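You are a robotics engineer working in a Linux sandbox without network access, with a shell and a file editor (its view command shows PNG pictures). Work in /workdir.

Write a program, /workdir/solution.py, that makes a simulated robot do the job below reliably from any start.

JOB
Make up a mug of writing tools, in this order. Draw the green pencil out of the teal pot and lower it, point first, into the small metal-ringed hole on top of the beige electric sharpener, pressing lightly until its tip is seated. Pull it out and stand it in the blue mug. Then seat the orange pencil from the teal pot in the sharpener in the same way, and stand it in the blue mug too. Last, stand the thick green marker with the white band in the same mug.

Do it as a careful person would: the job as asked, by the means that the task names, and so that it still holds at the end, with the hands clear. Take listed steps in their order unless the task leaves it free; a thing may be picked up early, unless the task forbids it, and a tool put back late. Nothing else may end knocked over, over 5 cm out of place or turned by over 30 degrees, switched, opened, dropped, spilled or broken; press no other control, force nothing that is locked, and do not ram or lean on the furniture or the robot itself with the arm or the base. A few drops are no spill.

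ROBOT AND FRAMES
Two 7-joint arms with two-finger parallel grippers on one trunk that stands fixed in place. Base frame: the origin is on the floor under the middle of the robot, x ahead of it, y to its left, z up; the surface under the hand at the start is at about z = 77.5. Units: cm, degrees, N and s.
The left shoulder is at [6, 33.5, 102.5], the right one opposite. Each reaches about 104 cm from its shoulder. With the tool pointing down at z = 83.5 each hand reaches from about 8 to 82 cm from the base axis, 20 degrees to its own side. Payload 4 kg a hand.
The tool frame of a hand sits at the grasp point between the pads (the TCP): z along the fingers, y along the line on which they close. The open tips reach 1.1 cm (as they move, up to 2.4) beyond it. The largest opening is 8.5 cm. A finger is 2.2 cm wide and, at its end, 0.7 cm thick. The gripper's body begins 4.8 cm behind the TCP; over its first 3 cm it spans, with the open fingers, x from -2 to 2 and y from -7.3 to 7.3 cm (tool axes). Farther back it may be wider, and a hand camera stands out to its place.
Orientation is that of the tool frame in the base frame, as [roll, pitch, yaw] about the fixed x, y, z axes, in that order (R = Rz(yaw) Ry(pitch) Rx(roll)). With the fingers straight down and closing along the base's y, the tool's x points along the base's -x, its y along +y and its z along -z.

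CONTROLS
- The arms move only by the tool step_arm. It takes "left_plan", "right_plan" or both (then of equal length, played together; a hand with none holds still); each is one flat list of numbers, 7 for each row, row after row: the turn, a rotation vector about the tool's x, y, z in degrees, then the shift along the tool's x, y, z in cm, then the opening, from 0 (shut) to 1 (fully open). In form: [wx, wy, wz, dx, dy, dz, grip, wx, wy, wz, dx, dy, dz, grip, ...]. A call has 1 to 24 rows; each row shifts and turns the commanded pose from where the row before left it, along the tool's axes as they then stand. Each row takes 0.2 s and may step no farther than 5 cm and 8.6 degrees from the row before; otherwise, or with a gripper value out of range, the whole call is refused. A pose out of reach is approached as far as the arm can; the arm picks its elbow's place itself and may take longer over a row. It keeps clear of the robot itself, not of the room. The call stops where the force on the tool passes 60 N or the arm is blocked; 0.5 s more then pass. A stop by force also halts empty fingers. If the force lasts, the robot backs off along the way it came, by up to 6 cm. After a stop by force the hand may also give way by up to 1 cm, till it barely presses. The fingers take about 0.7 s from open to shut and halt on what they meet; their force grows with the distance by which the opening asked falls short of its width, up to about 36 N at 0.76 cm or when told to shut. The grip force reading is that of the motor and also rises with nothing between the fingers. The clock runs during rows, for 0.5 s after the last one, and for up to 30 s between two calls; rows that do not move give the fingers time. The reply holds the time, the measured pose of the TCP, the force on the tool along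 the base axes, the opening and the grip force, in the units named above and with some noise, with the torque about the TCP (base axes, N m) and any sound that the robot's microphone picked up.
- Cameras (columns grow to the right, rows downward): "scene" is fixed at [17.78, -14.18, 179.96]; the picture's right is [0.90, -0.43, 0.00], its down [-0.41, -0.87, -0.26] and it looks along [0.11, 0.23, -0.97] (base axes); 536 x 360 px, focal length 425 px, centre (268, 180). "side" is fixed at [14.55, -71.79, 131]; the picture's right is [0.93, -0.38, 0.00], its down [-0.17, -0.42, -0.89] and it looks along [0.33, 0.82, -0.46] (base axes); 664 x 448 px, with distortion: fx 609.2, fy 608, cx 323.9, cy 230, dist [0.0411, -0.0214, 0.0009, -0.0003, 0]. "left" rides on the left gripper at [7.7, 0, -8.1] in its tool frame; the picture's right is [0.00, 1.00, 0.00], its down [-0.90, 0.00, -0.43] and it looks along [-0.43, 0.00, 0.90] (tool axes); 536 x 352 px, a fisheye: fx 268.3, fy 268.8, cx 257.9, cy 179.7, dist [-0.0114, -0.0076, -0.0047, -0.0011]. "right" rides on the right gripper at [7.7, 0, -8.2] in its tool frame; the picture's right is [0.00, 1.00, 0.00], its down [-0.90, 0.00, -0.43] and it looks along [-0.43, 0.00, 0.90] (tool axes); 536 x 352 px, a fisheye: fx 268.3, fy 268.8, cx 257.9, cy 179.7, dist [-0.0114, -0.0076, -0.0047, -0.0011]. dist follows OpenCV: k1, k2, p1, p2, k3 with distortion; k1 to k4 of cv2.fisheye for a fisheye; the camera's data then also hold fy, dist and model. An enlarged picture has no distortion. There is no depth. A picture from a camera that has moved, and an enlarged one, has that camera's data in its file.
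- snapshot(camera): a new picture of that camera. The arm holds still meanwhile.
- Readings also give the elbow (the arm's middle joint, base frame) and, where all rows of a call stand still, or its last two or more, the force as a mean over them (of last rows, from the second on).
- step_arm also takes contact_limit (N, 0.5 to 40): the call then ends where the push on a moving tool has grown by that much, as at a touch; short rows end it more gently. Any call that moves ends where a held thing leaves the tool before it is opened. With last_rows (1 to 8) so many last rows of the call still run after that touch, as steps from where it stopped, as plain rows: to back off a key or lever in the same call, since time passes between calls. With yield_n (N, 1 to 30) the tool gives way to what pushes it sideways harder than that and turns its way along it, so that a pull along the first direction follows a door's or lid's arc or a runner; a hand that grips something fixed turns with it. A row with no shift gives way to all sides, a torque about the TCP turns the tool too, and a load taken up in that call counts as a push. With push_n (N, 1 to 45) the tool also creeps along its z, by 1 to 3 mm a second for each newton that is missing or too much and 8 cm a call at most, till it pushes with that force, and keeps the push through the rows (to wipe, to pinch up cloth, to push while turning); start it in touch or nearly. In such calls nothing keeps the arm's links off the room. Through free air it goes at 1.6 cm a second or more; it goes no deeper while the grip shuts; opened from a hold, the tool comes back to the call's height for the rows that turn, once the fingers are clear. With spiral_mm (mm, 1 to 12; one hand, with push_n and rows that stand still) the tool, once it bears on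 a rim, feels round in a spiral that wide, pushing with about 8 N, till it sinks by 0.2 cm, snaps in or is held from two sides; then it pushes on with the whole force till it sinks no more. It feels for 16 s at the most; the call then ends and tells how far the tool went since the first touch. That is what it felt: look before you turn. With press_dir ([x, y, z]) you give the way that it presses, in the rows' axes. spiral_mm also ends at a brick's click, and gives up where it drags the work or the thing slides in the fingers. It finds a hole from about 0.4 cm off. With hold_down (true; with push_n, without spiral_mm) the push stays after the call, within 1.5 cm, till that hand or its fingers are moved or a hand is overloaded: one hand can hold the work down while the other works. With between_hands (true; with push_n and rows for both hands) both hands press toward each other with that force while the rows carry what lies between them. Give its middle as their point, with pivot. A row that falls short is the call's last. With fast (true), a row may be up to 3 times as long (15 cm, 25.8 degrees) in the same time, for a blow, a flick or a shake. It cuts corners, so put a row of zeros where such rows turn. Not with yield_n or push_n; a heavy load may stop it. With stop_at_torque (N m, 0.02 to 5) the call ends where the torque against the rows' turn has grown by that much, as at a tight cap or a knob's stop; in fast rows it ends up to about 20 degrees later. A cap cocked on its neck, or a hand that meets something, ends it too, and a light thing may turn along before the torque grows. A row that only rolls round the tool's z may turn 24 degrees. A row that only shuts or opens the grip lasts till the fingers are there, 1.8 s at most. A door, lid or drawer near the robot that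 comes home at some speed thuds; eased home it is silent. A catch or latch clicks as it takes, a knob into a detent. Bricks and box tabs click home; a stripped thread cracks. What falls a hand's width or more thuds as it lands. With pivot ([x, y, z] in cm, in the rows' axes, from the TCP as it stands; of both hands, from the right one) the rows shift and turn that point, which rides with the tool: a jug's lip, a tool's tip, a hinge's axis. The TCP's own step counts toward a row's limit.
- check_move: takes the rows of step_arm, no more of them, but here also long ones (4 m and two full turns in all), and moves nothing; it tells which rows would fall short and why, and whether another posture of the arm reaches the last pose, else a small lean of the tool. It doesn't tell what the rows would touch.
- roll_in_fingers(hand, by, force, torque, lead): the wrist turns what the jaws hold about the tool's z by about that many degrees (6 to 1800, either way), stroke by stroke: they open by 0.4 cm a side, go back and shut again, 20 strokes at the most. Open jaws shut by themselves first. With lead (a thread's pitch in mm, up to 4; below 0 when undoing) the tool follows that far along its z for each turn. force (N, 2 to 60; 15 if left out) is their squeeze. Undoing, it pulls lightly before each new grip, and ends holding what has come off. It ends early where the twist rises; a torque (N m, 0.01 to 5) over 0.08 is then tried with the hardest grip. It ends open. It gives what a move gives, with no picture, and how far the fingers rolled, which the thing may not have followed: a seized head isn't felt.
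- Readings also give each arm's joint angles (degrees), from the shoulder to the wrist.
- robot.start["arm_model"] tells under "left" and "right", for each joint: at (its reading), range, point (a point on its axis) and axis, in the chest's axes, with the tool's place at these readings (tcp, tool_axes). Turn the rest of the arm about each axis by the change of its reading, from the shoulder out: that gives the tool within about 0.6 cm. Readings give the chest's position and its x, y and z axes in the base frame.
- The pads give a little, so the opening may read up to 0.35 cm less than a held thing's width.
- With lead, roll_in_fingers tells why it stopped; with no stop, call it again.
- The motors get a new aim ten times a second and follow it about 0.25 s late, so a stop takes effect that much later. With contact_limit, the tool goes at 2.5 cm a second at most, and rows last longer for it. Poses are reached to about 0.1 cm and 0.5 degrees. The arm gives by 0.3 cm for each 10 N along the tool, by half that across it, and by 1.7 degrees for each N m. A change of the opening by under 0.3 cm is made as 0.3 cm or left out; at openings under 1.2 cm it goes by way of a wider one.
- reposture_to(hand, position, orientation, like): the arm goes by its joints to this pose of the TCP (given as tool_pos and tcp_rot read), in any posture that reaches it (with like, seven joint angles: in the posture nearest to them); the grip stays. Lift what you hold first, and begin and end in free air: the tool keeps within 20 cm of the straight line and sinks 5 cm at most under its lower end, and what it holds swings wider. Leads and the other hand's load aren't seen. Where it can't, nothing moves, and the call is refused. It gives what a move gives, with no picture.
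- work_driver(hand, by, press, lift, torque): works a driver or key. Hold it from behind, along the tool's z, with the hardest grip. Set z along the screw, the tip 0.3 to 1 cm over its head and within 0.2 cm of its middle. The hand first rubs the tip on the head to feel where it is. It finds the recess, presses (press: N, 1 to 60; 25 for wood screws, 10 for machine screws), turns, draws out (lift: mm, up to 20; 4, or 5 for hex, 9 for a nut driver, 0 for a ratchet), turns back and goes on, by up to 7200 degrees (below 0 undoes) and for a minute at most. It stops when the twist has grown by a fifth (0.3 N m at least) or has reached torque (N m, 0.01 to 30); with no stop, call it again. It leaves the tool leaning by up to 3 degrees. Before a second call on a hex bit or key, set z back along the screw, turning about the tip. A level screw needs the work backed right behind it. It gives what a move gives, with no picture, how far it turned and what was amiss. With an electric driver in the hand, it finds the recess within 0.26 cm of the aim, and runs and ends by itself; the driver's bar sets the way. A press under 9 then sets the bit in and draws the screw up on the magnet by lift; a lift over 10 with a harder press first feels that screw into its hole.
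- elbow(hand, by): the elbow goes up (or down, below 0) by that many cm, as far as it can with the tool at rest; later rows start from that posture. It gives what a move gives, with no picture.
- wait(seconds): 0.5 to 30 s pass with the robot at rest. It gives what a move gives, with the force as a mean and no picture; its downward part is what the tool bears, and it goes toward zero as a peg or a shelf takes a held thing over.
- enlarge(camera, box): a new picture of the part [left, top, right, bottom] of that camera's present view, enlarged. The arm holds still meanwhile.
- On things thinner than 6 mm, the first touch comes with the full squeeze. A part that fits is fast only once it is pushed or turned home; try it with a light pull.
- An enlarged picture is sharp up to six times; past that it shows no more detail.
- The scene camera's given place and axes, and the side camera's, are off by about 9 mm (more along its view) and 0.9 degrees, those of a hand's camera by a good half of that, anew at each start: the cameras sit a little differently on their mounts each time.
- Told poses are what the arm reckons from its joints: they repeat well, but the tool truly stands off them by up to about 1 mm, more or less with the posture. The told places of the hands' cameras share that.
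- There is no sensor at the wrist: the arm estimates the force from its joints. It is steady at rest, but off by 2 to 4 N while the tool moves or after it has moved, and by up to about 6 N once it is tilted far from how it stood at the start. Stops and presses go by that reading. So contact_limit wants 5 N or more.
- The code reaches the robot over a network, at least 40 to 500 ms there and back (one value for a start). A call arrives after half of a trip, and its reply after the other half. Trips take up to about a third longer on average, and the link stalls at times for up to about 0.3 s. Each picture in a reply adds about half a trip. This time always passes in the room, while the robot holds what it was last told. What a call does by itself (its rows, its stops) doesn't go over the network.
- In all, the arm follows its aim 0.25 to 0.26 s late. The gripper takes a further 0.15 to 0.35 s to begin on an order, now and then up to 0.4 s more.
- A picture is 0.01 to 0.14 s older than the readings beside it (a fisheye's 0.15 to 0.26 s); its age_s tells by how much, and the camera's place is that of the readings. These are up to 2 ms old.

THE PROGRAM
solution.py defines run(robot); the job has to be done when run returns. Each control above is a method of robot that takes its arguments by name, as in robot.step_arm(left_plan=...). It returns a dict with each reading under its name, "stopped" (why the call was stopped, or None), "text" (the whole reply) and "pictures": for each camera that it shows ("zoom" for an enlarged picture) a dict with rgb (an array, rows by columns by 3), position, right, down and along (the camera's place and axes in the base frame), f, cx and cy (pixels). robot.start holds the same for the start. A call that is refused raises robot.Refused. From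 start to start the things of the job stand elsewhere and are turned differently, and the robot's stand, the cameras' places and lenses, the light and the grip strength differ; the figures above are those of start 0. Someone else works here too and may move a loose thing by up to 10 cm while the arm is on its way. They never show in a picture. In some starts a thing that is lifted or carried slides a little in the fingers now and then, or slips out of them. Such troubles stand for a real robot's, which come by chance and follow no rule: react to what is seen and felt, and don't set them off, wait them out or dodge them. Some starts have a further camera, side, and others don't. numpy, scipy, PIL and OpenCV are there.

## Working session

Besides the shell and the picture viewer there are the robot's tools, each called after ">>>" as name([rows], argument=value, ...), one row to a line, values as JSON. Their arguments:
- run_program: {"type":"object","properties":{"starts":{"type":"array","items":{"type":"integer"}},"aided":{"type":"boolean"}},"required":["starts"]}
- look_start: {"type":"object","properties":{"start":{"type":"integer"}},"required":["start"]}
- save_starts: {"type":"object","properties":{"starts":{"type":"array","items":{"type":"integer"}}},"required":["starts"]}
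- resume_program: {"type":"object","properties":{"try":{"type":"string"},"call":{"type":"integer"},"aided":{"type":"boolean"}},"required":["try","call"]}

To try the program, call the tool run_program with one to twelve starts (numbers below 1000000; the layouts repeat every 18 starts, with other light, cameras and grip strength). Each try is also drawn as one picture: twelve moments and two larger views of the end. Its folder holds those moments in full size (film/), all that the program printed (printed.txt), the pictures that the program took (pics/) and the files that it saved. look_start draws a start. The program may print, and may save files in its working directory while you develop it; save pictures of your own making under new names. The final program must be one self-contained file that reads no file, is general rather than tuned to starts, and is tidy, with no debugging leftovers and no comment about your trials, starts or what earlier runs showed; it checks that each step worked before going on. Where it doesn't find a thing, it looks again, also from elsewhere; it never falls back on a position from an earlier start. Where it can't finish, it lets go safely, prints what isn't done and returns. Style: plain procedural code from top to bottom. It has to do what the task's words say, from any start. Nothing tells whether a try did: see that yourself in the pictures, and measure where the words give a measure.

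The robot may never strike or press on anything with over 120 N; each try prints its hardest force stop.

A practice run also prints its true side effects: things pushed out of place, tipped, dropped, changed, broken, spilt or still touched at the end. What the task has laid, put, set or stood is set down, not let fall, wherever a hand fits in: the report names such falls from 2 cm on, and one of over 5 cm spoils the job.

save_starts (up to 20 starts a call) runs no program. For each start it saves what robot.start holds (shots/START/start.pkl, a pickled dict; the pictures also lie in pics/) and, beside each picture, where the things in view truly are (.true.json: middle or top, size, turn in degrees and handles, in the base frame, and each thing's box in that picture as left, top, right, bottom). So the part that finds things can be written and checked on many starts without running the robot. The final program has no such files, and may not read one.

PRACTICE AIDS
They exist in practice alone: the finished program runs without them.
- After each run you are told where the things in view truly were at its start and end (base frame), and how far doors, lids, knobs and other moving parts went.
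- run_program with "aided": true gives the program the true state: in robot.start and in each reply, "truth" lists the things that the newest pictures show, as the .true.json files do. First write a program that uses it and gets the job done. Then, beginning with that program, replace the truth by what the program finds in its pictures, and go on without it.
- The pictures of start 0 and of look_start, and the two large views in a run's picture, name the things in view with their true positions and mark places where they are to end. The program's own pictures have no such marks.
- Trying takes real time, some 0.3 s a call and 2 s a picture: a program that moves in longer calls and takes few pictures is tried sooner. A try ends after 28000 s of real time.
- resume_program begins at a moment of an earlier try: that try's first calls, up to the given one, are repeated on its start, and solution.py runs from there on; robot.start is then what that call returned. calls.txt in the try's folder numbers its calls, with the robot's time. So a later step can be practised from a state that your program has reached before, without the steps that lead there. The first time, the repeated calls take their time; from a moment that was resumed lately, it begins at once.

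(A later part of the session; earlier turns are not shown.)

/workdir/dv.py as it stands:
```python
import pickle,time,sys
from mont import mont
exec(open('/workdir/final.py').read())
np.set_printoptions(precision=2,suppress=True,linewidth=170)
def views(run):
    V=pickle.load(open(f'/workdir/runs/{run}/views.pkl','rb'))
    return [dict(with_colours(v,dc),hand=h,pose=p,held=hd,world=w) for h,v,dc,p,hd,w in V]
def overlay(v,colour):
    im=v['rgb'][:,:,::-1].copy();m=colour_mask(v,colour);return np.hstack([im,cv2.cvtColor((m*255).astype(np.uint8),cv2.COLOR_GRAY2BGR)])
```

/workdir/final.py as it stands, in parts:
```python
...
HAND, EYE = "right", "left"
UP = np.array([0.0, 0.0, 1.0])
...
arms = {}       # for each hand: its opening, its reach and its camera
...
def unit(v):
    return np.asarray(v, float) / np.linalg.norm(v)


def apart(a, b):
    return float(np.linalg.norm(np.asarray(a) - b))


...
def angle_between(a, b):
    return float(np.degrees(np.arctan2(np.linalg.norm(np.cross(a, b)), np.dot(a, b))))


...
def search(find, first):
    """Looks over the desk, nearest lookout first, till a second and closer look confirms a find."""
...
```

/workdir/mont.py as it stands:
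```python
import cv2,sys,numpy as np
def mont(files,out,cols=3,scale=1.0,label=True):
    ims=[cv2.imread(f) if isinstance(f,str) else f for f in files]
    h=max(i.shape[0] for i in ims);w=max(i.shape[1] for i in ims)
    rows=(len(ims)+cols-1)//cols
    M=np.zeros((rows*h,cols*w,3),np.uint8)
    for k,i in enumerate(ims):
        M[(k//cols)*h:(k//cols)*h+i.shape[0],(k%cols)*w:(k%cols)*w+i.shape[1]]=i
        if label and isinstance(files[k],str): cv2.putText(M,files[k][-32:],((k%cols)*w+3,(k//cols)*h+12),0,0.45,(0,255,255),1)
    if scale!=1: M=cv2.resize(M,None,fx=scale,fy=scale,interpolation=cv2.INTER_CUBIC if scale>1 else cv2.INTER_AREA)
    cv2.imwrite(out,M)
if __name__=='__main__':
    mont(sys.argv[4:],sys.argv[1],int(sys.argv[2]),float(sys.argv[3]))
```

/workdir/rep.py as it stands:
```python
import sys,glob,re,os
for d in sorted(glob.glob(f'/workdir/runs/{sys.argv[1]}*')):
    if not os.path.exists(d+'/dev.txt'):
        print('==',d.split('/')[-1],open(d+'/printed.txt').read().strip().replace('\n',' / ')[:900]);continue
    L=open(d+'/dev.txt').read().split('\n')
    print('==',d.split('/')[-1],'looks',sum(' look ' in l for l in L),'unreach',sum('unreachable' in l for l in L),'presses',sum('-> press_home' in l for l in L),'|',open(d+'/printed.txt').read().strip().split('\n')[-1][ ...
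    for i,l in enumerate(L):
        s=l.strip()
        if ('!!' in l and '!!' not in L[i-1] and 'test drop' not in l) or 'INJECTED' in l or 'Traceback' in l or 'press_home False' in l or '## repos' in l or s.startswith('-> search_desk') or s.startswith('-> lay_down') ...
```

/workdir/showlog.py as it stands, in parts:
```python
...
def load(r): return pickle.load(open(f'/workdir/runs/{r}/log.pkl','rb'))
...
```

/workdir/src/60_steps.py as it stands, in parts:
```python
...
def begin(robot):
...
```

```bash
cd /workdir && python3 rep.py 011 | cut -c1-130 | awk '/==/{n=0} {n++; if (n<22) print}'; grep -n -B4 "left the tool" runs/011_start2/dev.txt | grep -v '!!' | cut -c1-150
```

```text
== 011_start13 looks 196 unreach 0 presses 1 | Not done: the marker is not in the mug.
   82 INJECTED DROP green pencil [ 41.1   -3.97 112.87]
   132 -> search_desk [[49.73 -5.84 77.88] [ 0.93 -0.37  0.  ]]
   151 -> take_lying False
   157 -> lay_down [ 48.97 -16.3   78.  ]
   176 -> search_desk [[ 49.1  -25.51  77.81] [-0.01  1.   -0.  ]]
   195 -> take_lying True
   199 INJECTED DROP green pencil [ 50.49 -11.   101.97]
   250 -> search_desk [[ 49.15 -20.77  77.79] [-0.03  1.   -0.  ]]
   269 -> take_lying True
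   273 INJECTED DROP green pencil [ 51.47  -6.29 103.25]
   322 -> search_desk [[ 55.22 -11.25  77.75] [ 0.  1. -0.]]
   341 -> take_lying False
   347 -> lay_down [ 49.06 -16.14  77.96]
   367 -> search_desk [[ 48.89 -24.74  77.81] [-0.  1. -0.]]
   386 -> take_lying True
   456 INJECTED DROP green pencil [ 49.37  20.65 110.42]
   503 -> search_desk [[46.66 26.71 77.77] [-0.4   0.92 -0.  ]]
   508 !! take_lying Setback('the right hand cannot reach')
   556 -> search_desk [[46.58 26.86 77.77] [-0.4   0.92 -0.  ]]
   561 !! take_lying Setback('the right hand cannot reach')
== 011_start2 looks 134 unreach 1 presses 2 | Both pencils were seated in the sharpener, and all three things stand 
   76 INJECTED DROP green pencil [ 49.34 -12.8  113.15]
   127 -> search_desk [[ 46.52 -13.24  77.93] [ 0.99  0.15 -0.01]]
   146 -> take_lying False
   152 -> lay_down [ 49.07 -10.28  77.87]
   174 -> search_desk [[ 49.09 -19.07  77.76] [ 0.01  1.   -0.  ]]
   193 -> take_lying True
   309 !! go_to_sharpener Setback('stopped in row 13 (right hand): the held thing left the tool; the commanded pose is now the mea
   359 -> search_desk [[58.36 -9.34 76.15] [ 0.81 -0.52  0.27]]
   378 -> take_lying False
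   385 -> lay_down [ 48.97 -26.13  77.95]
   407 -> search_desk [[ 48.9  -35.02  77.59] [0.01 1.   0.01]]
   426 -> take_lying True
   496 !! stand_in Setback('stopped in row 11 (right hand): the held thing left the tool; the commanded pose is now the measured o
   546 -> search_desk [[55.74  0.15 77.61] [-0.77  0.64  0.  ]]
   565 -> take_lying False
   572 -> lay_down [49.06 -2.32 78.  ]
   594 -> search_desk [[ 52.66 -10.34  77.78] [-0.42  0.91 -0.  ]]
   613 -> take_lying True
   634 ## reposture_to [  23    9   -2   94  -23   65 -117] [11.99, -31.1, 144.1] [41.99, -5.0, 109.47] t 945.7 None
   672 -> search_desk [[ 34.13 -13.78  78.25] [-0. -1.  0.]]
== 011_start9 looks 147 unreach 11 presses 2 | Both pencils were seated in the sharpener, and all three things stand 
   146 INJECTED DROP green pencil [ 31.48   5.68 113.04]
   193 -> search_desk [[36.61  8.36 77.74] [-0.87 -0.49 -0.  ]]
   212 -> take_lying False
   219 -> lay_down [ 48.96 -21.3   77.93]
   241 -> search_desk [[ 48.64 -30.59  77.91] [0.04 1.   0.  ]]
   260 -> take_lying True
   331 INJECTED DROP orange pencil [ 41.44  -1.4  110.13]
   380 -> search_desk [[47.7   4.61 77.96] [0.78 0.61 0.11]]
   399 -> take_lying False
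   406 -> lay_down [45.03 10.97 78.62]
   426 -> search_desk [[51.82  5.3  77.94] [-0.77  0.64 -0.01]]
   445 -> take_lying True
   450 INJECTED DROP orange pencil [ 44.15  11.73 101.92]
   504 -> search_desk [[52.83  3.2  77.99] [-0.67  0.74 -0.01]]
   523 -> take_lying True
   529 INJECTED DROP orange pencil [ 50.81   7.24 104.66]
   582 -> search_desk [[54.31  6.75 78.18] [-0.54  0.84  0.  ]]
   601 -> take_lying False
   607 -> lay_down [45.03 10.94 77.9 ]
   628 -> search_desk [[51.9   5.16 77.91] [-0.77  0.64 -0.01]]
304-       -> seen_aside [0.06 view [[38.7  -7.99 86.96] [39.37 -7.56 91.29]]]
305-     mv r 9 [ 41.3   -6.24 104.52] az102 t27 [ 34  15  19  96 -34  72 -98] w 0.67 t 424.8 
306-   seat_in_sharpener
307-     go_to_sharpener
308:       mv r 15 [ 67.33 -10.14 113.12] az58 t32 [  23   33   28   57  -42   77 -120] w 0.0 t 428.3 stopped in row 13 (right hand): the held thing l
--
491-       -> find_ring [[70.35 -8.49 87.6 ] 0.86]
492-        grip [ 7.11  0.08 10.33] [-40.88  -0.33 -40.14] tip-ring [0.14 0.06 1.48] ring [69.86 -8.1  87.6 ]
493-   stand_in mug
494-     mv l 23 [ 42.39  66.15 118.53] az-157 t0 [-54  30 -28  44  14 109 165] w 8.52 t 699.1 
495:     mv r 20 [ 50.07   0.75 110.83] az65 t43 [  19   12   -5   98  -40   44 -109] w 0.0 t 702.5 stopped in row 11 (right hand): the held thing lef
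```

```bash
cd /workdir && grep -n "   pencils\|INJECTED\|-> lay_down\|-> take_lying\|## repos\|stand_in mug\|draw_out" runs/011_start9/dev.txt | sed 's/array//g' | cut -c1-190; echo; grep -n "   pencils\|stand_in mug" runs/011_start2/dev.txt | sed 's/array//g' | tail -7 | cut -c1-190
```

```text
58:        pencils [35.97 -5.26 87.5 ] [([-1.5,  4.9,  8. ]), ([-4.9,  0.2,  8. ]), ([ 3.9, -2.6,  8. ]), ([3.9, 3.1, 8. ]), ([-1.5, -4.4,  8. ])]
61:   draw_out green pencil [[37.42 -6.36 78.17] [ 0.14 -0.09  0.99]]
140:   stand_in mug
146:     INJECTED DROP green pencil [ 31.48   5.68 113.04]
161:        pencils [35.98 -5.29 87.5 ] [([4.1, 3. , 8. ]), ([-1.4,  4.9,  7.9]), ([-4.8,  0.3,  8. ]), ([-1.6, -4.3,  8. ])]
174:        pencils [23.83  5.94 87.  ] []
212:   -> take_lying False
219:   -> lay_down [ 48.96 -21.3   77.93]
260:   -> take_lying True
261:   stand_in mug
297:        pencils [23.8   6.45 87.  ] [([-4. ,  3.1,  8.5])]
314:        pencils [35.85 -5.31 87.5 ] [([-1.3,  4.9,  8. ]), ([4.2, 3. , 8. ]), ([-1. , -4.6,  8.1])]
317:   draw_out orange pencil [[37.53 -4.02 78.14] [0.14 0.1  0.98]]
331:       INJECTED DROP orange pencil [ 41.44  -1.4  110.13]
347:        pencils [36.16 -5.1  87.5 ] [([-1.3,  4.8,  8. ]), ([ 2.4, -6.3,  5.2]), ([6.7, 1.1, 5.3])]
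360:        pencils [23.89  6.43 87.  ] [([-4.1,  3.1,  8.5])]
399:   -> take_lying False
406:   -> lay_down [45.03 10.97 78.62]
445:   -> take_lying True
450:       INJECTED DROP orange pencil [ 44.15  11.73 101.92]
469:        pencils [36.07 -4.95 87.5 ] [([ 2.4, -6.4,  5.2]), ([-1.3,  4.7,  8. ]), ([6.8, 1. , 5.3])]
483:        pencils [23.87  6.5  87.  ] [([-4. ,  3. ,  8.5])]
523:   -> take_lying True
529:       INJECTED DROP orange pencil [ 50.81   7.24 104.66]
547:        pencils [36.06 -5.   87.5 ] [([-1.2,  4.7,  8. ]), ([ 2.5, -6.4,  5.3]), ([6.8, 1. , 5.3])]
561:        pencils [23.86  6.45 87.  ] [([-4.1,  3.1,  8.5])]
601:   -> take_lying False
607:   -> lay_down [45.03 10.94 77.9 ]
647:   -> take_lying True
703:   stand_in mug
734:        pencils [23.79  6.46 87.  ] [([-4. ,  3. ,  8.5]), ([2.3, 4.3, 8.6])]
751:        pencils [36.12 -5.16 87.5 ] [([ 2.4, -6.2,  5.2]), ([-1.3,  4.9,  8. ]), ([6.7, 1.2, 5.3])]
777:   -> take_lying True
778:   stand_in mug
810:        pencils [23.79  6.41 87.  ] [([-4. ,  3.1,  8.4]), ([2.3, 4.4, 8.5])]
826:    pencils [23.84  6.5  87.  ] [([-4. ,  3. ,  8.5]), ([2.3, 4.3, 8.6])]

523:        pencils [28.21 15.2  87.  ] [([2.7, 3.8, 8.6])]
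614:   stand_in mug
646:        pencils [28.27 15.28 87.  ] [([-1.9, -6.8,  5.8]), ([2.6, 3.8, 8.6])]
664:        pencils [ 35.94 -10.25  87.5 ] [([-4.7,  0.4,  7.9]), ([-1.2,  4.9,  7.9]), ([-1.4, -4.3,  8. ])]
691:   stand_in mug
722:        pencils [28.24 15.25 87.  ] [([-1.9, -6.8,  5.8]), ([2.7, 3.8, 8.6])]
738:    pencils [28.19 15.24 87.  ] [([-1.8, -6.8,  5.8]), ([2.7, 3.8, 8.6])]
```

```bash
cd /workdir && sed -n 193,219p runs/011_start9/dev.txt | cut -c1-150; sed -n 300,332p runs/011_start9/dev.txt | grep "look\|mv\|find_st" | cut -c1-130; sed -n 614,634p runs/011_start2/dev.txt | cut -c1-150
```

```text
     -> search_desk [[36.61  8.36 77.74] [-0.87 -0.49 -0.  ]]
   -> locate [None [[36.61  8.36 77.74] [-0.87 -0.49 -0.  ]]]
   take_lying green pencil [[36.61  8.36 77.74] [-0.87 -0.49 -0.  ]]
     mv r 2 [ 38.61   3.55 107.22] az180 t5 [ 33  30 -23  65   7  91 -56] w 3.36 t 258.7 
     -> lying_grips [[2.20 115] [2.20 -115] [2.20 90] [2.20 -90]]
     mv r 5 [ 34.68   7.31 104.01] az-150 t25 [ 40  48 -29  43   8 113 -32] w 3.4 t 260.9 
     mv r 18 [34.67  7.25 86.27] az-151 t25 [ 37  56 -28  63  11  88 -32] w 3.36 t 268.8 
     look_again green pencil [[36.61  8.36 77.74] [-0.87 -0.49 -0.  ]]
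       look 38 right
       -> find_lying [[28.56  3.81 77.88] [-0.87 -0.5   0.  ]]
     -> look_again [[36.18  8.21 77.88] [-0.87 -0.5   0.  ]]
     mv r 11 [34.27  7.09 81.21] az-150 t25 [ 37  59 -27  66  12  82 -31] w 3.36 t 273.9 
     mv r 15 [34.22  7.17 80.12] az-150 t25 [ 37  60 -27  67  12  80 -31] w 3.4 t 277.1 stopped in row 12 (right hand): the force on the tool changed 
     mv r 1 [34.21  7.17 80.23] az-150 t25 [ 37  60 -27  67  12  80 -31] w 3.4 t 278.1 
     close_on green pencil [[36.18  8.21 77.88] [-0.87 -0.5   0.  ]] [0.00 17.60]
       mv r 2 [34.22  7.17 80.24] az-150 t25 [ 37  60 -27  67  12  80 -31] w 0.81 t 279.9 
       look 39 right
       -> seen_aside [0.14 view [[34.63  7.3  77.89] [30.15  4.66 77.89]]]
     mv r 3 [34.24  7.1  81.75] az-150 t25 [ 37  58 -27  66  12  82 -31] w 0.81 t 282.9 
   -> take_lying False
   lay_down
     ## elbow [ 45  56 -10  67  -1  81 -22] [30.78, -8.8, 126.3] [34.21, 7.13, 81.71] t 284.6 None
     mv r 27 [ 49.08 -27.84  84.35] az90 t25 [  0  35  15 107 -42  54 -47] w 0.81 t 291.9 
     mv r 14 [ 48.96 -27.89  80.28] az90 t25 [ -2  40  12 108 -46  48 -42] w 0.69 t 295.5 
     mv r 2 [ 48.98 -27.92  80.24] az90 t25 [ -2  40  12 108 -46  48 -42] w 2.39 t 297.4 
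     mv r 5 [ 48.97 -27.89  84.17] az90 t25 [ -1  35  14 107 -42  53 -46] w 2.39 t 299.2 
   -> lay_down [ 48.96 -21.3   77.93]
       mv r 15 [ 30.78 -13.47 105.21] az58 t22 [  26  -12   -1  120  -14   54 -143] w 8.51 t 422.7 
       look 54 right
       mv r 6 [ 37.46 -12.99 106.32] az102 t14 [ 26   7   5  98 -15  74 -95] w 8.51 t 426.7 
       look 55 right
       mv r 6 [ 43.95 -10.9  105.17] az146 t22 [ 19  27   2  74 -18  93 -51] w 8.51 t 430.6 
       look 56 right
     -> find_standing [[37.53 -4.02 78.14] [0.14 0.1  0.98]]
     mv r 2 [ 43.93 -10.91 105.15] az145 t22 [ 19  27   2  74 -18  92 -51] w 3.61 t 434.2 
     mv r 9 [ 40.79  -4.46 100.08] az109 t28 [ 27  20   8  98 -34  66 -94] w 3.61 t 437.0 
     look 57 right
     mv r 16 [39.64 -2.57 92.61] az109 t28 [ 28  25   6 106 -38  54 -88] w 3.61 t 442.7 
       mv r 2 [39.64 -2.58 92.66] az108 t28 [ 28  25   6 106 -38  54 -88] w 0.69 t 444.5 
       look 58 right
     mv r 9 [ 41.44  -1.4  104.59] az109 t28 [  30   19    8   90  -32   72 -102] w 0.69 t 448.9 
       mv r 2 [ 44.1   -1.78 112.94] az103 t28 [  29   18    9   76  -31   84 -110] w 0.0 t 452.5 
   stand_in mug
     mv r 50 [ 25.45  14.97 110.83] az80 t40 [ -5  24 -89 104  36  38 175] w 0.79 t 912.8 
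     look 112 right
     -> seen_aside [0.05 view [[ 26.8   16.22 100.28] [ 26.21  16.7  105.23]]]
     -> grip_is_unchanged True
     mv r 6 [ 25.39  14.96 101.84] az80 t40 [  4  29 -78 115  58  26 155] w 0.79 t 918.7 
     look 113 right
     -> find_cup [[28.25 15.03 87.  ] 0.93]
     -> cup_shift [ 0.05 -0.16  0.  ]
     mv r 1 [ 25.55  14.79 101.97] az80 t40 [  4  29 -79 115  58  26 155] w 0.79 t 921.2 
     mv r 21 [25.66 14.95 91.58] az80 t40 [ 21  33 -54 124 115  15 100] w 0.79 t 926.2 
     mv r 8 [25.51 14.91 91.07] az80 t40 [ 21  34 -55 125 117  17  99] w 0.79 t 928.3 stopped in row 7 (right hand): the force on the tool changed by 
     look 114 right
     -> find_cup [[28.23 15.33 87.  ] 0.75]
     -> cup_shift [-0.02  0.29  0.  ]
     mv r 2 [25.5  14.93 91.07] az80 t40 [ 21  34 -55 125 117  17  99] w 2.33 t 931.5 
     mv r 9 [24.31 13.53 99.86] az80 t41 [ 61   9   0 122 129 -16  76] w 2.33 t 934.1 
   locate orange pencil [mug] [28.23 15.33 87.  ]
     inspect mug 0
       mv r 3 [ 24.37  13.65 106.46] az80 t41 [ 68   4   8 114 151 -27  52] w 2.33 t 935.5 
       ## reposture_to [  23    9   -2   94  -23   65 -117] [11.99, -31.1, 144.1] [41.99, -5.0, 109.47] t 945.7 None
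```

```bash
cd /workdir && cat > t10.py <<'E'
from dv import *
import glob,re
class R: start=pickle.load(open('shots/0/start.pkl','rb'))
begin(R); m=R.start['arm_model']['right']; J=np.array(m['point']); print(apart(J[1],J[3]),apart(J[3],J[5]))
def wrist_angles(hand,pose):
    arm,(place,axes)=arms[hand],pose
    reach=place-arm["hand_length"]*axes[:,2]-arm["shoulder"]
    d=np.linalg.norm(reach)
    bend=np.arccos(min(d/arm["length"],1.0))
    side=unit(np.cross(UP,reach))
    forearm=Rotation.from_rotvec(bend*side).apply(reach)
    x,y,_=axes.T@forearm
    return angle_between(forearm,axes[:,2]),np.degrees(np.arctan2(y,x))
rows=[]
for d in sorted(glob.glob('runs/00[78]*')+glob.glob('runs/011*')):
    V=pickle.load(open(d+'/views.pkl','rb')); L=open(d+'/dev.txt').read().split('\n'); last=None; ctx=''
    for l in L:
        mm=re.search(r'mv r .*?t\d+ \[([^\]]*)\]',l)
        if mm: last=np.array(mm.group(1).split(),int)
        if re.match(r'\s*(stand_in|take_lying|draw_out|inspect|go_to_sh|search|calib)',l): ctx=l.split()[0]
        mm=re.search(r' look (\d+) right',l)
        if mm and last is not None:
            p=wrist_angles(HAND,V[int(mm.group(1))][3]); rows.append((d[-9:],ctx,last,p))
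A=np.array([[*r[2],*r[3]] for r in rows]); ok=(abs(A[:,2])<15)&(A[:,5]>0)
w=lambda a:(a+180)%360-180
for s in (1,-1):
    e=w(A[ok,6]-s*A[ok,8]); print(s,np.percentile(e,[1,10,50,90,99]), np.percentile(w(e+180),[1,10,50,90,99]))
print(np.percentile(A[ok,5]-A[ok,7],[1,10,50,90,99]))
seen=set()
for r in rows:
    if r[1] in('stand_in','take_lying') and (r[2][5]<40 or abs(r[2][6])>140) : print(r[0],r[1],r[2],np.round(r[3]))
E
python3 t10.py | head -70
```

```text
42.07419755622203 31.446726379704455
1 [-3.54 -0.01  3.97  8.96 22.02] [-179.58 -178.51 -175.33  -15.61  179.8 ]
-1 [-174.27 -154.63   79.11  163.73  178.57] [-141.45 -108.11  -23.54   74.48  149.15]
[-15.6  -12.    -5.25  -2.49  -1.22]
start1014 stand_in [  77   46   23   32  -15   72 -166] [  74. -172.]
start1014 stand_in [  80   45   22   50  -15   55 -164] [  59. -174.]
start1014 stand_in [  80   50   20   61  -17   39 -162] [  44. -176.]
start1014 take_lying [  8  36  38 135 -65  71 174] [ 63. 143.]
start1014 take_lying [-22  43  -4 135 -67  43 175] [ 55. 153.]
start2029 stand_in [  82   40   22   43  -14   69 -164] [  73. -172.]
start2029 stand_in [  80   54   22   30  -16   67 -167] [  70. -173.]
start2029 stand_in [  81   56   20   46  -17   50 -164] [  53. -173.]
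start2029 stand_in [  66   37   20   50  -36   68 -149] [  69. -158.]
start2029 stand_in [  67   51   19   39  -37   64 -152] [  65. -160.]
start2029 stand_in [  67   54   16   54  -43   49 -141] [  49. -152.]
start2029 take_lying [  5  31  21 137 -71  59 168] [ 59. 139.]
start2029 take_lying [-25  45 -20 137 -76  31 175] [ 52. 152.]
start2029 stand_in [  86   32   29   78  -52   27 -128] [  27. -158.]
start2029 stand_in [  75   36   11   86  -65   13 -108] [  16. -148.]
start2029 stand_in [ 47  53 -38  90 -52 -19 -97] [  5. -76.]
start3026 take_lying [ -2  37  36 131 -58  72 176] [ 67. 146.]
start3026 take_lying [-25  43   4 132 -59  50 176] [ 59. 155.]
start4042 stand_in [  76   40   15   42  -17   66 -149] [  70. -155.]
start4042 stand_in [  77   40   13   59  -19   50 -145] [  55. -153.]
start4042 stand_in [  76   45   10   71  -22   33 -140] [  39. -151.]
start4042 take_lying [  6  36  36 135 -65  70 174] [ 63. 143.]
start4042 take_lying [-25  43  -7 135 -66  41 175] [ 56. 154.]
start5012 take_lying [  9  36  39 135 -65  70 174] [ 63. 142.]
start5012 take_lying [-22  43  -3 135 -67  44 176] [ 56. 153.]
start5015 take_lying [ -6  35  15 126 -61  61 161] [ 64. 140.]
start5015 take_lying [ -8  44  12 127 -68  56 171] [ 57. 149.]
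start5016 stand_in [ 50  30  -5 105 -54  35 -70] [ 44. -83.]
start5016 take_lying [  7  36  38 135 -65  71 175] [ 63. 143.]
start5016 take_lying [-23  43  -4 135 -67  43 175] [ 56. 154.]
start5018 stand_in [  71    1   11  102  -17   42 -141] [  53. -146.]
start5018 stand_in [  69    6    9  115  -28   26 -128] [  38. -141.]
start5018 stand_in [ 47  19 -16 126 -90   6 -62] [  20. -121.]
start5018 take_lying [  7  32  24 138 -71  61 170] [ 59. 140.]
start5018 take_lying [-25  45 -20 137 -76  32 175] [ 52. 152.]
start5020 take_lying [ -1  37  37 131 -58  72 176] [ 67. 146.]
start5020 take_lying [-25  43   4 131 -59  51 175] [ 60. 155.]
start5021 take_lying [  7  36  38 136 -65  71 174] [ 63. 143.]
start5021 take_lying [-22  43  -4 135 -66  43 175] [ 56. 153.]
1_start13 take_lying [  53   63   11   66   22   85 -141] [  93. -143.]
11_start2 take_lying [ 32  27   4 116  28  15 -46] [ 29. -36.]
11_start2 take_lying [ 38  36  13 120  29   1 -49] [ 18. -46.]
11_start2 stand_in [  43   17   -8  104  -41   37 -115] [  47. -124.]
11_start2 stand_in [ 34  29 -21 114 -60  18 -89] [  33. -104.]
11_start2 stand_in [ -5  24 -89 104  36  38 175] [  45. -142.]
11_start2 stand_in [  4  29 -78 115  58  26 155] [  31. -134.]
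11_start2 stand_in [ 21  34 -55 125 117  17  99] [  16. -104.]
11_start2 take_lying [ -2  36  36 131 -58  72 174] [ 67. 145.]
11_start2 take_lying [-24  43   5 131 -59  51 175] [ 59. 154.]
11_start9 stand_in [ 52   1   3 124 -48  37 -90] [  48. -107.]
11_start9 stand_in [ 48  16  -2 135 -89  25 -44] [ 32. -84.]
11_start9 take_lying [  56   50   29   69  -25   61 -168] [ 64. 176.]
11_start9 take_lying [  54   54   26   72  -26   53 -166] [ 57. 176.]
11_start9 take_lying [  6  35  35 135 -65  69 173] [ 63. 143.]
11_start9 take_lying [-24  43  -5 135 -67  42 176] [ 55. 154.]
```

```bash
cd /workdir && ls && wc -l src/* && cat build.sh && cat src/10_head.py src/20_geometry.py src/30_arms.py
```

```text
aided_v1.py
build.sh
ds.py
dv.py
ed.py
err.pkl
final.py
kin.py
mont.py
pics
rep.py
runs
shots
showlog.py
solution.py
src
src_v1
start0
sv.py
t10.py
t2.py
t3.py
t4.py
t5.py
t6.py
t7.py
t8.py
t9.py
tools_truth.py
v
vt.py
   69 src/10_head.py
  179 src/20_geometry.py
  147 src/30_arms.py
  345 src/40_vision.py
  162 src/50_looking.py
  420 src/60_steps.py
   54 src/90_dev.py
   23 src/95_inject.py
 1399 total
#!/bin/sh
cd /workdir
cat src/[1-8]*.py > final.py
case "$1" in
 final) cp final.py solution.py;;
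 inject) cat final.py src/90_dev.py src/95_inject.py > solution.py;;
 *) cat final.py src/90_dev.py > solution.py;;
esac
python3 -m pyflakes final.py 2>/dev/null; python3 -c "import ast;ast.parse(open('solution.py').read())"; wc -l final.py
"""Make up a mug of writing tools.

The right hand does the work; the left hand only carries a second camera.
Lengths are in cm, angles in degrees and forces in N, all in the base frame.
A pose is a pair: the place of the TCP and the matrix of the tool's axes.
A rod (a pencil or the marker) is a pair: its lower tip and the unit vector
from there towards its upper end.
"""
import contextlib
import itertools

import cv2
import numpy as np
from scipy.ndimage import map_coordinates
from scipy.optimize import least_squares
from scipy.spatial.transform import Rotation

HAND, EYE = "right", "left"
UP = np.array([0.0, 0.0, 1.0])

DESK = 77.5
TRAVEL_HEIGHT = DESK + 20.5
BACK_ROW_X, BACK_ROW_TOP = 60.0, DESK + 16.0
LOOKOUTS = [np.array([x, y, DESK + 5.0]) for x in (35.0, 65.0) for y in (-35.0, -10.0, 15.0, 40.0)]

EASY_PLACE, EASY_POSTURE = np.array([42.0, -5.0, DESK + 32.0]), [20.0, 10.0, 0.0, 95.0, -20.0, 60.0, -120.0]

POT = {"name": "pot", "colour": "teal", "radius": 4.0, "bore": 3.6, "rim": DESK + 10.0, "floor": DESK + 0.5}
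MUG = {"name": "mug", "colour": "blue", "radius": 3.9, "bore": 3.5, "rim": DESK + 9.5, "floor": DESK + 0.7}
MUG_HANDLE = 7.7
SHARPENER_TOP = DESK + 10.0
SEAT_DEPTH, SEAT_FORCE = 5.0, 4.0
RING_HEIGHT, RING_RADIUS, RING_WIDTH = SHARPENER_TOP + 0.1, 1.15, 0.56

# "paint" lists the coloured stretches, measured from the tip.
PENCIL = {"length": 17.6, "radius": 0.38, "paint": [(1.7, 16.0)]}
GREEN_PENCIL = dict(PENCIL, name="green pencil", colour="green")
ORANGE_PENCIL = dict(PENCIL, name="orange pencil", colour="orange")
MARKER = {"name": "marker", "colour": "green", "length": 13.0, "radius": 0.75,
          "paint": [(0.0, 6.7), (10.2, 13.0)]}
JOB = [GREEN_PENCIL, ORANGE_PENCIL, MARKER]

# How far from its tip a rod is gripped, and the angle between it and the fingers.
STANDING_GRIP, STANDING_SLANT = 14.8, 32.0
LYING_GRIP, LYING_SLANT = 12.4, 45.0
FULL_OPENING, FINGER_REACH, FINGER_WIDTH = 8.5, 2.4, 2.2
LEAN_IN_CUP = 9.0

# Limits on log(red / green) and log(blue / green), relative to the colour of the desk.
COLOURS = {
    "green": ((-1.0, -0.2), (-0.7, -0.06)),
    "teal": ((-1.5, -0.25), (0.0, 0.27)),
    "blue": ((-1.5, -0.06), (0.36, 1.5)),
    "orange": ((0.24, 0.62), (-1.5, -0.36)),
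    "pink": ((0.19, 0.5), (-0.08, 0.17)),
}

link = {}       # the robot and its latest readings
arms = {}       # for each hand: its opening, its reach and its camera
world = {}      # where the pot, the mug, the pencils in them and the sharpener's ring were seen
held = {}       # the thing in the hand, and its rod in tool axes


class Setback(Exception):
    """A step did not work out, so things have to be looked at afresh."""


class NotFound(Setback):
    """A thing was looked for all over the desk in vain."""


# ---------------------------------------------------------------- geometry

def unit(v):
    return np.asarray(v, float) / np.linalg.norm(v)


def apart(a, b):
    return float(np.linalg.norm(np.asarray(a) - b))


def heading(azimuth):
    a = np.radians(azimuth)
    return np.stack([np.cos(a), np.sin(a), np.zeros_like(a)], -1)


def azimuth_of(v):
    return float(np.degrees(np.arctan2(v[1], v[0])))


def leaning(azimuth, lean):
    return heading(azimuth) * np.sin(np.radians(lean)) + UP * np.cos(np.radians(lean))


def angle_between(a, b):
    return float(np.degrees(np.arctan2(np.linalg.norm(np.cross(a, b)), np.dot(a, b))))


def at_height(point, z):
    return np.array([point[0], point[1], z])


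def turn_onto(a, b):
    """The smallest rotation that takes direction a to direction b."""
    axis = np.cross(a, b)
    axis = axis / max(np.linalg.norm(axis), 1e-9)
    return Rotation.from_rotvec(axis * angle_between(a, b), degrees=True).as_matrix()


def pointing(azimuth, tilt):
    """Tool axes with the fingers tilted from straight down towards an azimuth, camera behind."""
    z, y = leaning(azimuth, 180.0 - tilt), heading(azimuth + 90.0)
    return np.column_stack([np.cross(y, z), y, z])


def shifted(pose, offset):
    return pose[0] + offset, pose[1]


def in_room(rod, pose):
    return pose[0] + pose[1] @ rod[0], pose[1] @ rod[1]


def in_tool(rod, pose):
    return pose[1].T @ (rod[0] - pose[0]), pose[1].T @ rod[1]


def ends(thing, rod):
    return rod[0], rod[0] + thing["length"] * rod[1]


def lying_at(thing, middle, up):
    return middle - up * thing["length"] / 2, up


def holding_pose(grip, rod, azimuth):
    """The pose that puts a gripped rod (in tool axes) where the other rod is."""
    axes = pointing(azimuth, angle_between(-grip[1], UP))
    axes = turn_onto(axes @ grip[1], rod[1]) @ axes
    return rod[0] - axes @ grip[0], axes


def level_axes(gripped_up, up):
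    """Tool axes that turn a gripped rod to a direction, with the hand on top and the fingers closing level."""
    closing = -np.sign(gripped_up[0]) * unit(np.cross(UP, up))
    return Rotation.align_vectors([up, closing], [gripped_up, [0.0, 1.0, 0.0]])[0].as_matrix()


def fingertip_drop(axes):
    """How far the shut fingers reach below the TCP."""
    return FINGER_REACH * -axes[2, 2] + FINGER_WIDTH / 2 * abs(axes[2, 0])


def lying_grasp(rod, along=LYING_GRIP, slant=LYING_SLANT):
    """The pose that takes a lying rod from above; with a slant over 0 the camera is on the side of the tip."""
    axes, point = level_axes(-leaning(0.0, slant), rod[1]), rod[0] + along * rod[1]
    return at_height(point, max(DESK + 0.12, point[2] - 1.0) + fingertip_drop(axes)), axes


def roll_between(start, goal):
    """The turn about the tool's z, in radians, that is left once that axis has been swung over."""
    swung = turn_onto(start[:, 2], goal[:, 2]) @ start
    return Rotation.from_matrix(swung.T @ goal).as_rotvec()[2]


def straight_path(start, goal, step=3.0, long_way=False):
    """Poses from just after start to goal; the tool rolls the short or the long way round."""
    swing = Rotation.from_matrix(turn_onto(start[1][:, 2], goal[1][:, 2]))
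    roll = roll_between(start[1], goal[1])
    roll -= long_way * np.sign(roll) * 2 * np.pi
    count = int(max(apart(start[0], goal[0]) / step, np.degrees(np.hypot(swing.magnitude(), roll)) / 7.5)) + 1
    return [(start[0] + share * (goal[0] - start[0]),
             Rotation.from_rotvec(share * swing.as_rotvec()).as_matrix() @ start[1]
             @ Rotation.from_rotvec(share * roll * UP).as_matrix())
            for share in np.arange(1, count + 1) / count]


def path_through(poses, step=3.0):
    return [pose for a, b in zip(poses, poses[1:]) for pose in straight_path(a, b, step)]


def closest_to_lines(origins, directions):
    """The point nearest to several lines, and its distance from each."""
    across = [np.eye(3) - np.outer(d, d) for d in directions]
    point = np.linalg.lstsq(sum(across), sum(a @ o for a, o in zip(across, origins)), rcond=None)[0]
    return point, np.array([np.linalg.norm(a @ (point - o)) for a, o in zip(across, origins)])


def distance_to_segment(points, a, b):
    share = np.clip((points - a) @ (b - a) / np.dot(b - a, b - a), 0, 1)
    return np.linalg.norm(points - a - share[..., None] * (b - a), axis=-1)


# ---------------------------------------------------------------- keeping clear

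def hand_balls(opening):
    """Balls (x, y, z, radius) in tool axes that cover the fingers, the camera and the wrist."""
    balls = [(8.3, 0.0, -9.5, 2.9), (5.0, 0.0, -11.0, 2.5), (-5.5, 0.0, -10.0, 2.0)]
    balls += [(0.0, 0.0, z, 4.6) for z in range(-11, -33, -4)]
    for side in (-1, 1):
        balls += [(x, side * (opening / 2 + 0.35), z, 0.55) for x in (-0.6, 0.6) for z in (1.8, 0.6, -0.6)]
        balls += [(0.0, side * (opening / 2 + 1.4), z, 1.5) for z in (-2.2, -4.0)]
        balls += [(0.0, side * y, -6.8, 2.3) for y in (1.5, 4.5)] + [(5.5, side * 2.5, -17.5, 3.0)]
    return np.array(balls)


def rod_balls(thing, rod):
    return np.array([[*(rod[0] + along * rod[1]), thing["radius"]] for along in np.linspace(0, thing["length"], 16)])


def swept(balls, poses):
    return np.vstack([np.column_stack([place + balls[:, :3] @ axes.T, balls[:, 3]]) for place, axes in poses])


def gap_to_pencils(balls, pencils):
    gaps = [distance_to_segment(balls[:, :3], foot, top) - balls[:, 3] - PENCIL["radius"] for foot, top in pencils]
    return float(np.min(gaps)) if gaps else np.inf


def gap_to_block(balls, aside, top):
    """The smallest gap between the balls and a block on the desk that they stand aside of by so much."""
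    above = balls[:, 2] - top
    gaps = np.where((aside > 0) & (above > 0), np.hypot(aside, above), np.maximum(aside, above))
    return float(np.min(gaps - balls[:, 3]))


def gap_to_cups(balls):
    outlines = ((POT, POT["radius"], POT["rim"]), (MUG, MUG["radius"], MUG["rim"]), (MUG, MUG_HANDLE, MUG["rim"] - 1.5))
    return min(gap_to_block(balls, np.linalg.norm(balls[:, :2] - world[cup["name"]][:2], axis=1) - radius, top)
               for cup, radius, top in outlines)


def gap_to_machines(balls):
    return gap_to_block(balls, BACK_ROW_X - balls[:, 0], BACK_ROW_TOP)


def gap_to_furniture(balls):
    return min(gap_to_cups(balls), gap_to_machines(balls))


def standing_pencils():
    return [(world[name] + foot, world[name] + top) for name, pencils in world["pencils"].items()
            for foot, top in pencils]


def forget_pencil(top):
    world["pencils"] = {name: [(foot, end) for foot, end in pencils if apart(world[name] + end, top) > 0.8]
                        for name, pencils in world["pencils"].items()}


# ---------------------------------------------------------------- moving the arms

def command(name, **arguments):
    try:
        reply = getattr(link["robot"], name)(**arguments)
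    except link["robot"].Refused as refusal:
        raise Setback(f"{name} was refused: {refusal}")
    link["readings"].update(reply)
    return reply


def tool_pose(hand=HAND):
    readings = link["readings"]
    return (np.array(readings[hand + "_tool_pos"], float),
            Rotation.from_euler("xyz", readings[hand + "_tcp_rot"], degrees=True).as_matrix())


def rows_along(hand, path):
    poses = [tool_pose(hand)] + path
    return np.array([[*Rotation.from_matrix(a[1].T @ b[1]).as_rotvec(degrees=True), *(a[1].T @ (b[0] - a[0])),
                      arms[hand]["opening"] / FULL_OPENING] for a, b in zip(poses, poses[1:])])


def follow(hand, path, **limits):
    """Moves along a path; gives the reason if the arm was stopped on the way."""
    rows = rows_along(hand, path)
    for first in range(0, len(rows), 24):
        plan = {hand + "_plan": rows[first:first + 24].ravel().tolist()}
        stopped = command("step_arm", **plan, **limits)["stopped"]
        if stopped:
            return stopped
    return None


def complete(hand, path, **limits):
    stopped = follow(hand, path, **limits)
    if stopped or apart(tool_pose(hand)[0], path[-1][0]) > 1.5:
        raise Setback(stopped or f"the {hand} hand fell short")


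def move_to(pose, step=3.0, **limits):
    complete(HAND, straight_path(tool_pose(), pose, step), **limits)


def feel_along(offset, step, force=5.0):
    """Moves the hand slowly by an offset; tells whether it met something on the way."""
    path = straight_path(tool_pose(), shifted(tool_pose(), offset), step)
    return follow(HAND, path, contact_limit=force) is not None


def set_opening(opening):
    arms[HAND]["opening"] = opening
    follow(HAND, [tool_pose()] * 2)


def upward_force(seconds=0.5):
    return command("wait", seconds=seconds)[HAND + "_mean force"][2]


def arm_azimuth(point, hand=HAND):
    return azimuth_of(point - arms[hand]["shoulder"])


def within_arms_length(hand, poses):
    arm = arms[hand]
    return all(28.0 < apart(place - arm["hand_length"] * axes[:, 2], arm["shoulder"]) < arm["length"] - 1.5
               for place, axes in poses)


def in_reach(hand, path):
    picked = [path[i] for i in np.unique(np.rint(np.linspace(0, len(path) - 1, 24)).astype(int))]
    try:
        reply = link["robot"].check_move(**{hand + "_plan": rows_along(hand, picked).ravel().tolist()})
    except link["robot"].Refused:
        return False
    return "every row is in reach" in reply["text"]


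def raised(hand, pose, load=None):
    """The pose, lifted as far as needed for the hand and its load to pass over everything."""
    balls = hand_balls(arms[hand]["opening"])
    if load:
        balls = np.vstack([balls, rod_balls(load["thing"], load["rod"])])
    balls = swept(balls, [pose])
    return shifted(pose, UP * max(0.0, world["travel_height"] - np.min(balls[:, 2] - balls[:, 3])))


def high_path(hand, goal, long_way):
    start = tool_pose(hand)
    poses = [start] + straight_path(start, goal, long_way=long_way)
    poses = [start] + [raised(hand, pose, held if hand == HAND else None) for pose in poses] + [goal]
    distinct = [b for a, b in zip(poses, poses[1:]) if apart(a[0], b[0]) + apart(a[1], b[1]) > 1e-3]
    return path_through([start] + (distinct or [goal]), 4.0)


def ways_round(hand, goal):
    """The two ways to roll the wrist to the goal, the one that suits its last joint first."""
    start = tool_pose(hand)
    roll = np.degrees(roll_between(start[1], goal[1]))
    swing = arm_azimuth(goal[0], hand) - arm_azimuth(start[0], hand)
    long_first = abs(link["readings"][hand + "_joint angles"][6] - roll - swing) > 180.0
    return long_first, not long_first


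def first_route(hand, numbered_plans):
    for number, plan in numbered_plans:
        for long_way in ways_round(hand, plan[0]):
            path = high_path(hand, plan[0], long_way)
            if in_reach(hand, path + path_through(plan)):
                return number, path
    return None


def unwind_arm():
    """Takes the working arm to an easy posture high over the desk."""
    move_to(shifted(raised(HAND, tool_pose(), held), 6.0 * UP))
    place, axes = EASY_PLACE + (UP * 8.0 if held else 0.0), pointing(80.0, 25.0)
    command("reposture_to", hand=HAND, position=place.tolist(), like=EASY_POSTURE,
            orientation=Rotation.from_matrix(axes).as_euler("xyz", degrees=True).tolist())


def travel(hand, plans):
    """Goes over everything to the start of the first plan whose poses are all in reach; gives its number."""
    plans = [(number, plan) for number, plan in enumerate(plans) if within_arms_length(hand, plan)][:24]
    angles = link["readings"][hand + "_joint angles"]
    if hand == HAND and (angles[5] < 0.0 or abs(angles[0]) > 120.0):
        with contextlib.suppress(Setback):
            unwind_arm()
    elif hand == HAND and abs(angles[2]) > 25.0:
        command("elbow", hand=hand, by=25.0)
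    route = first_route(hand, plans[:4])
    if plans and not route and hand == HAND:
        unwind_arm()
        route = first_route(hand, plans)
    if not route:
        raise Setback(f"the {hand} hand cannot reach")
    complete(hand, route[1])
    return route[0]


def park(hand):
    side = 1.0 if hand == EYE else -1.0
    places = [np.array([x, side * y, DESK + 41.0]) for x, y in ((42.0, 66.0), (45.0, 58.0), (45.0, 30.0))]
    if apart(tool_pose(hand)[0], places[0]) > 2.0:
        travel(hand, [[(place, pointing(50.0, 0.0))] for place in (places if hand == EYE else places[::-1])])
```

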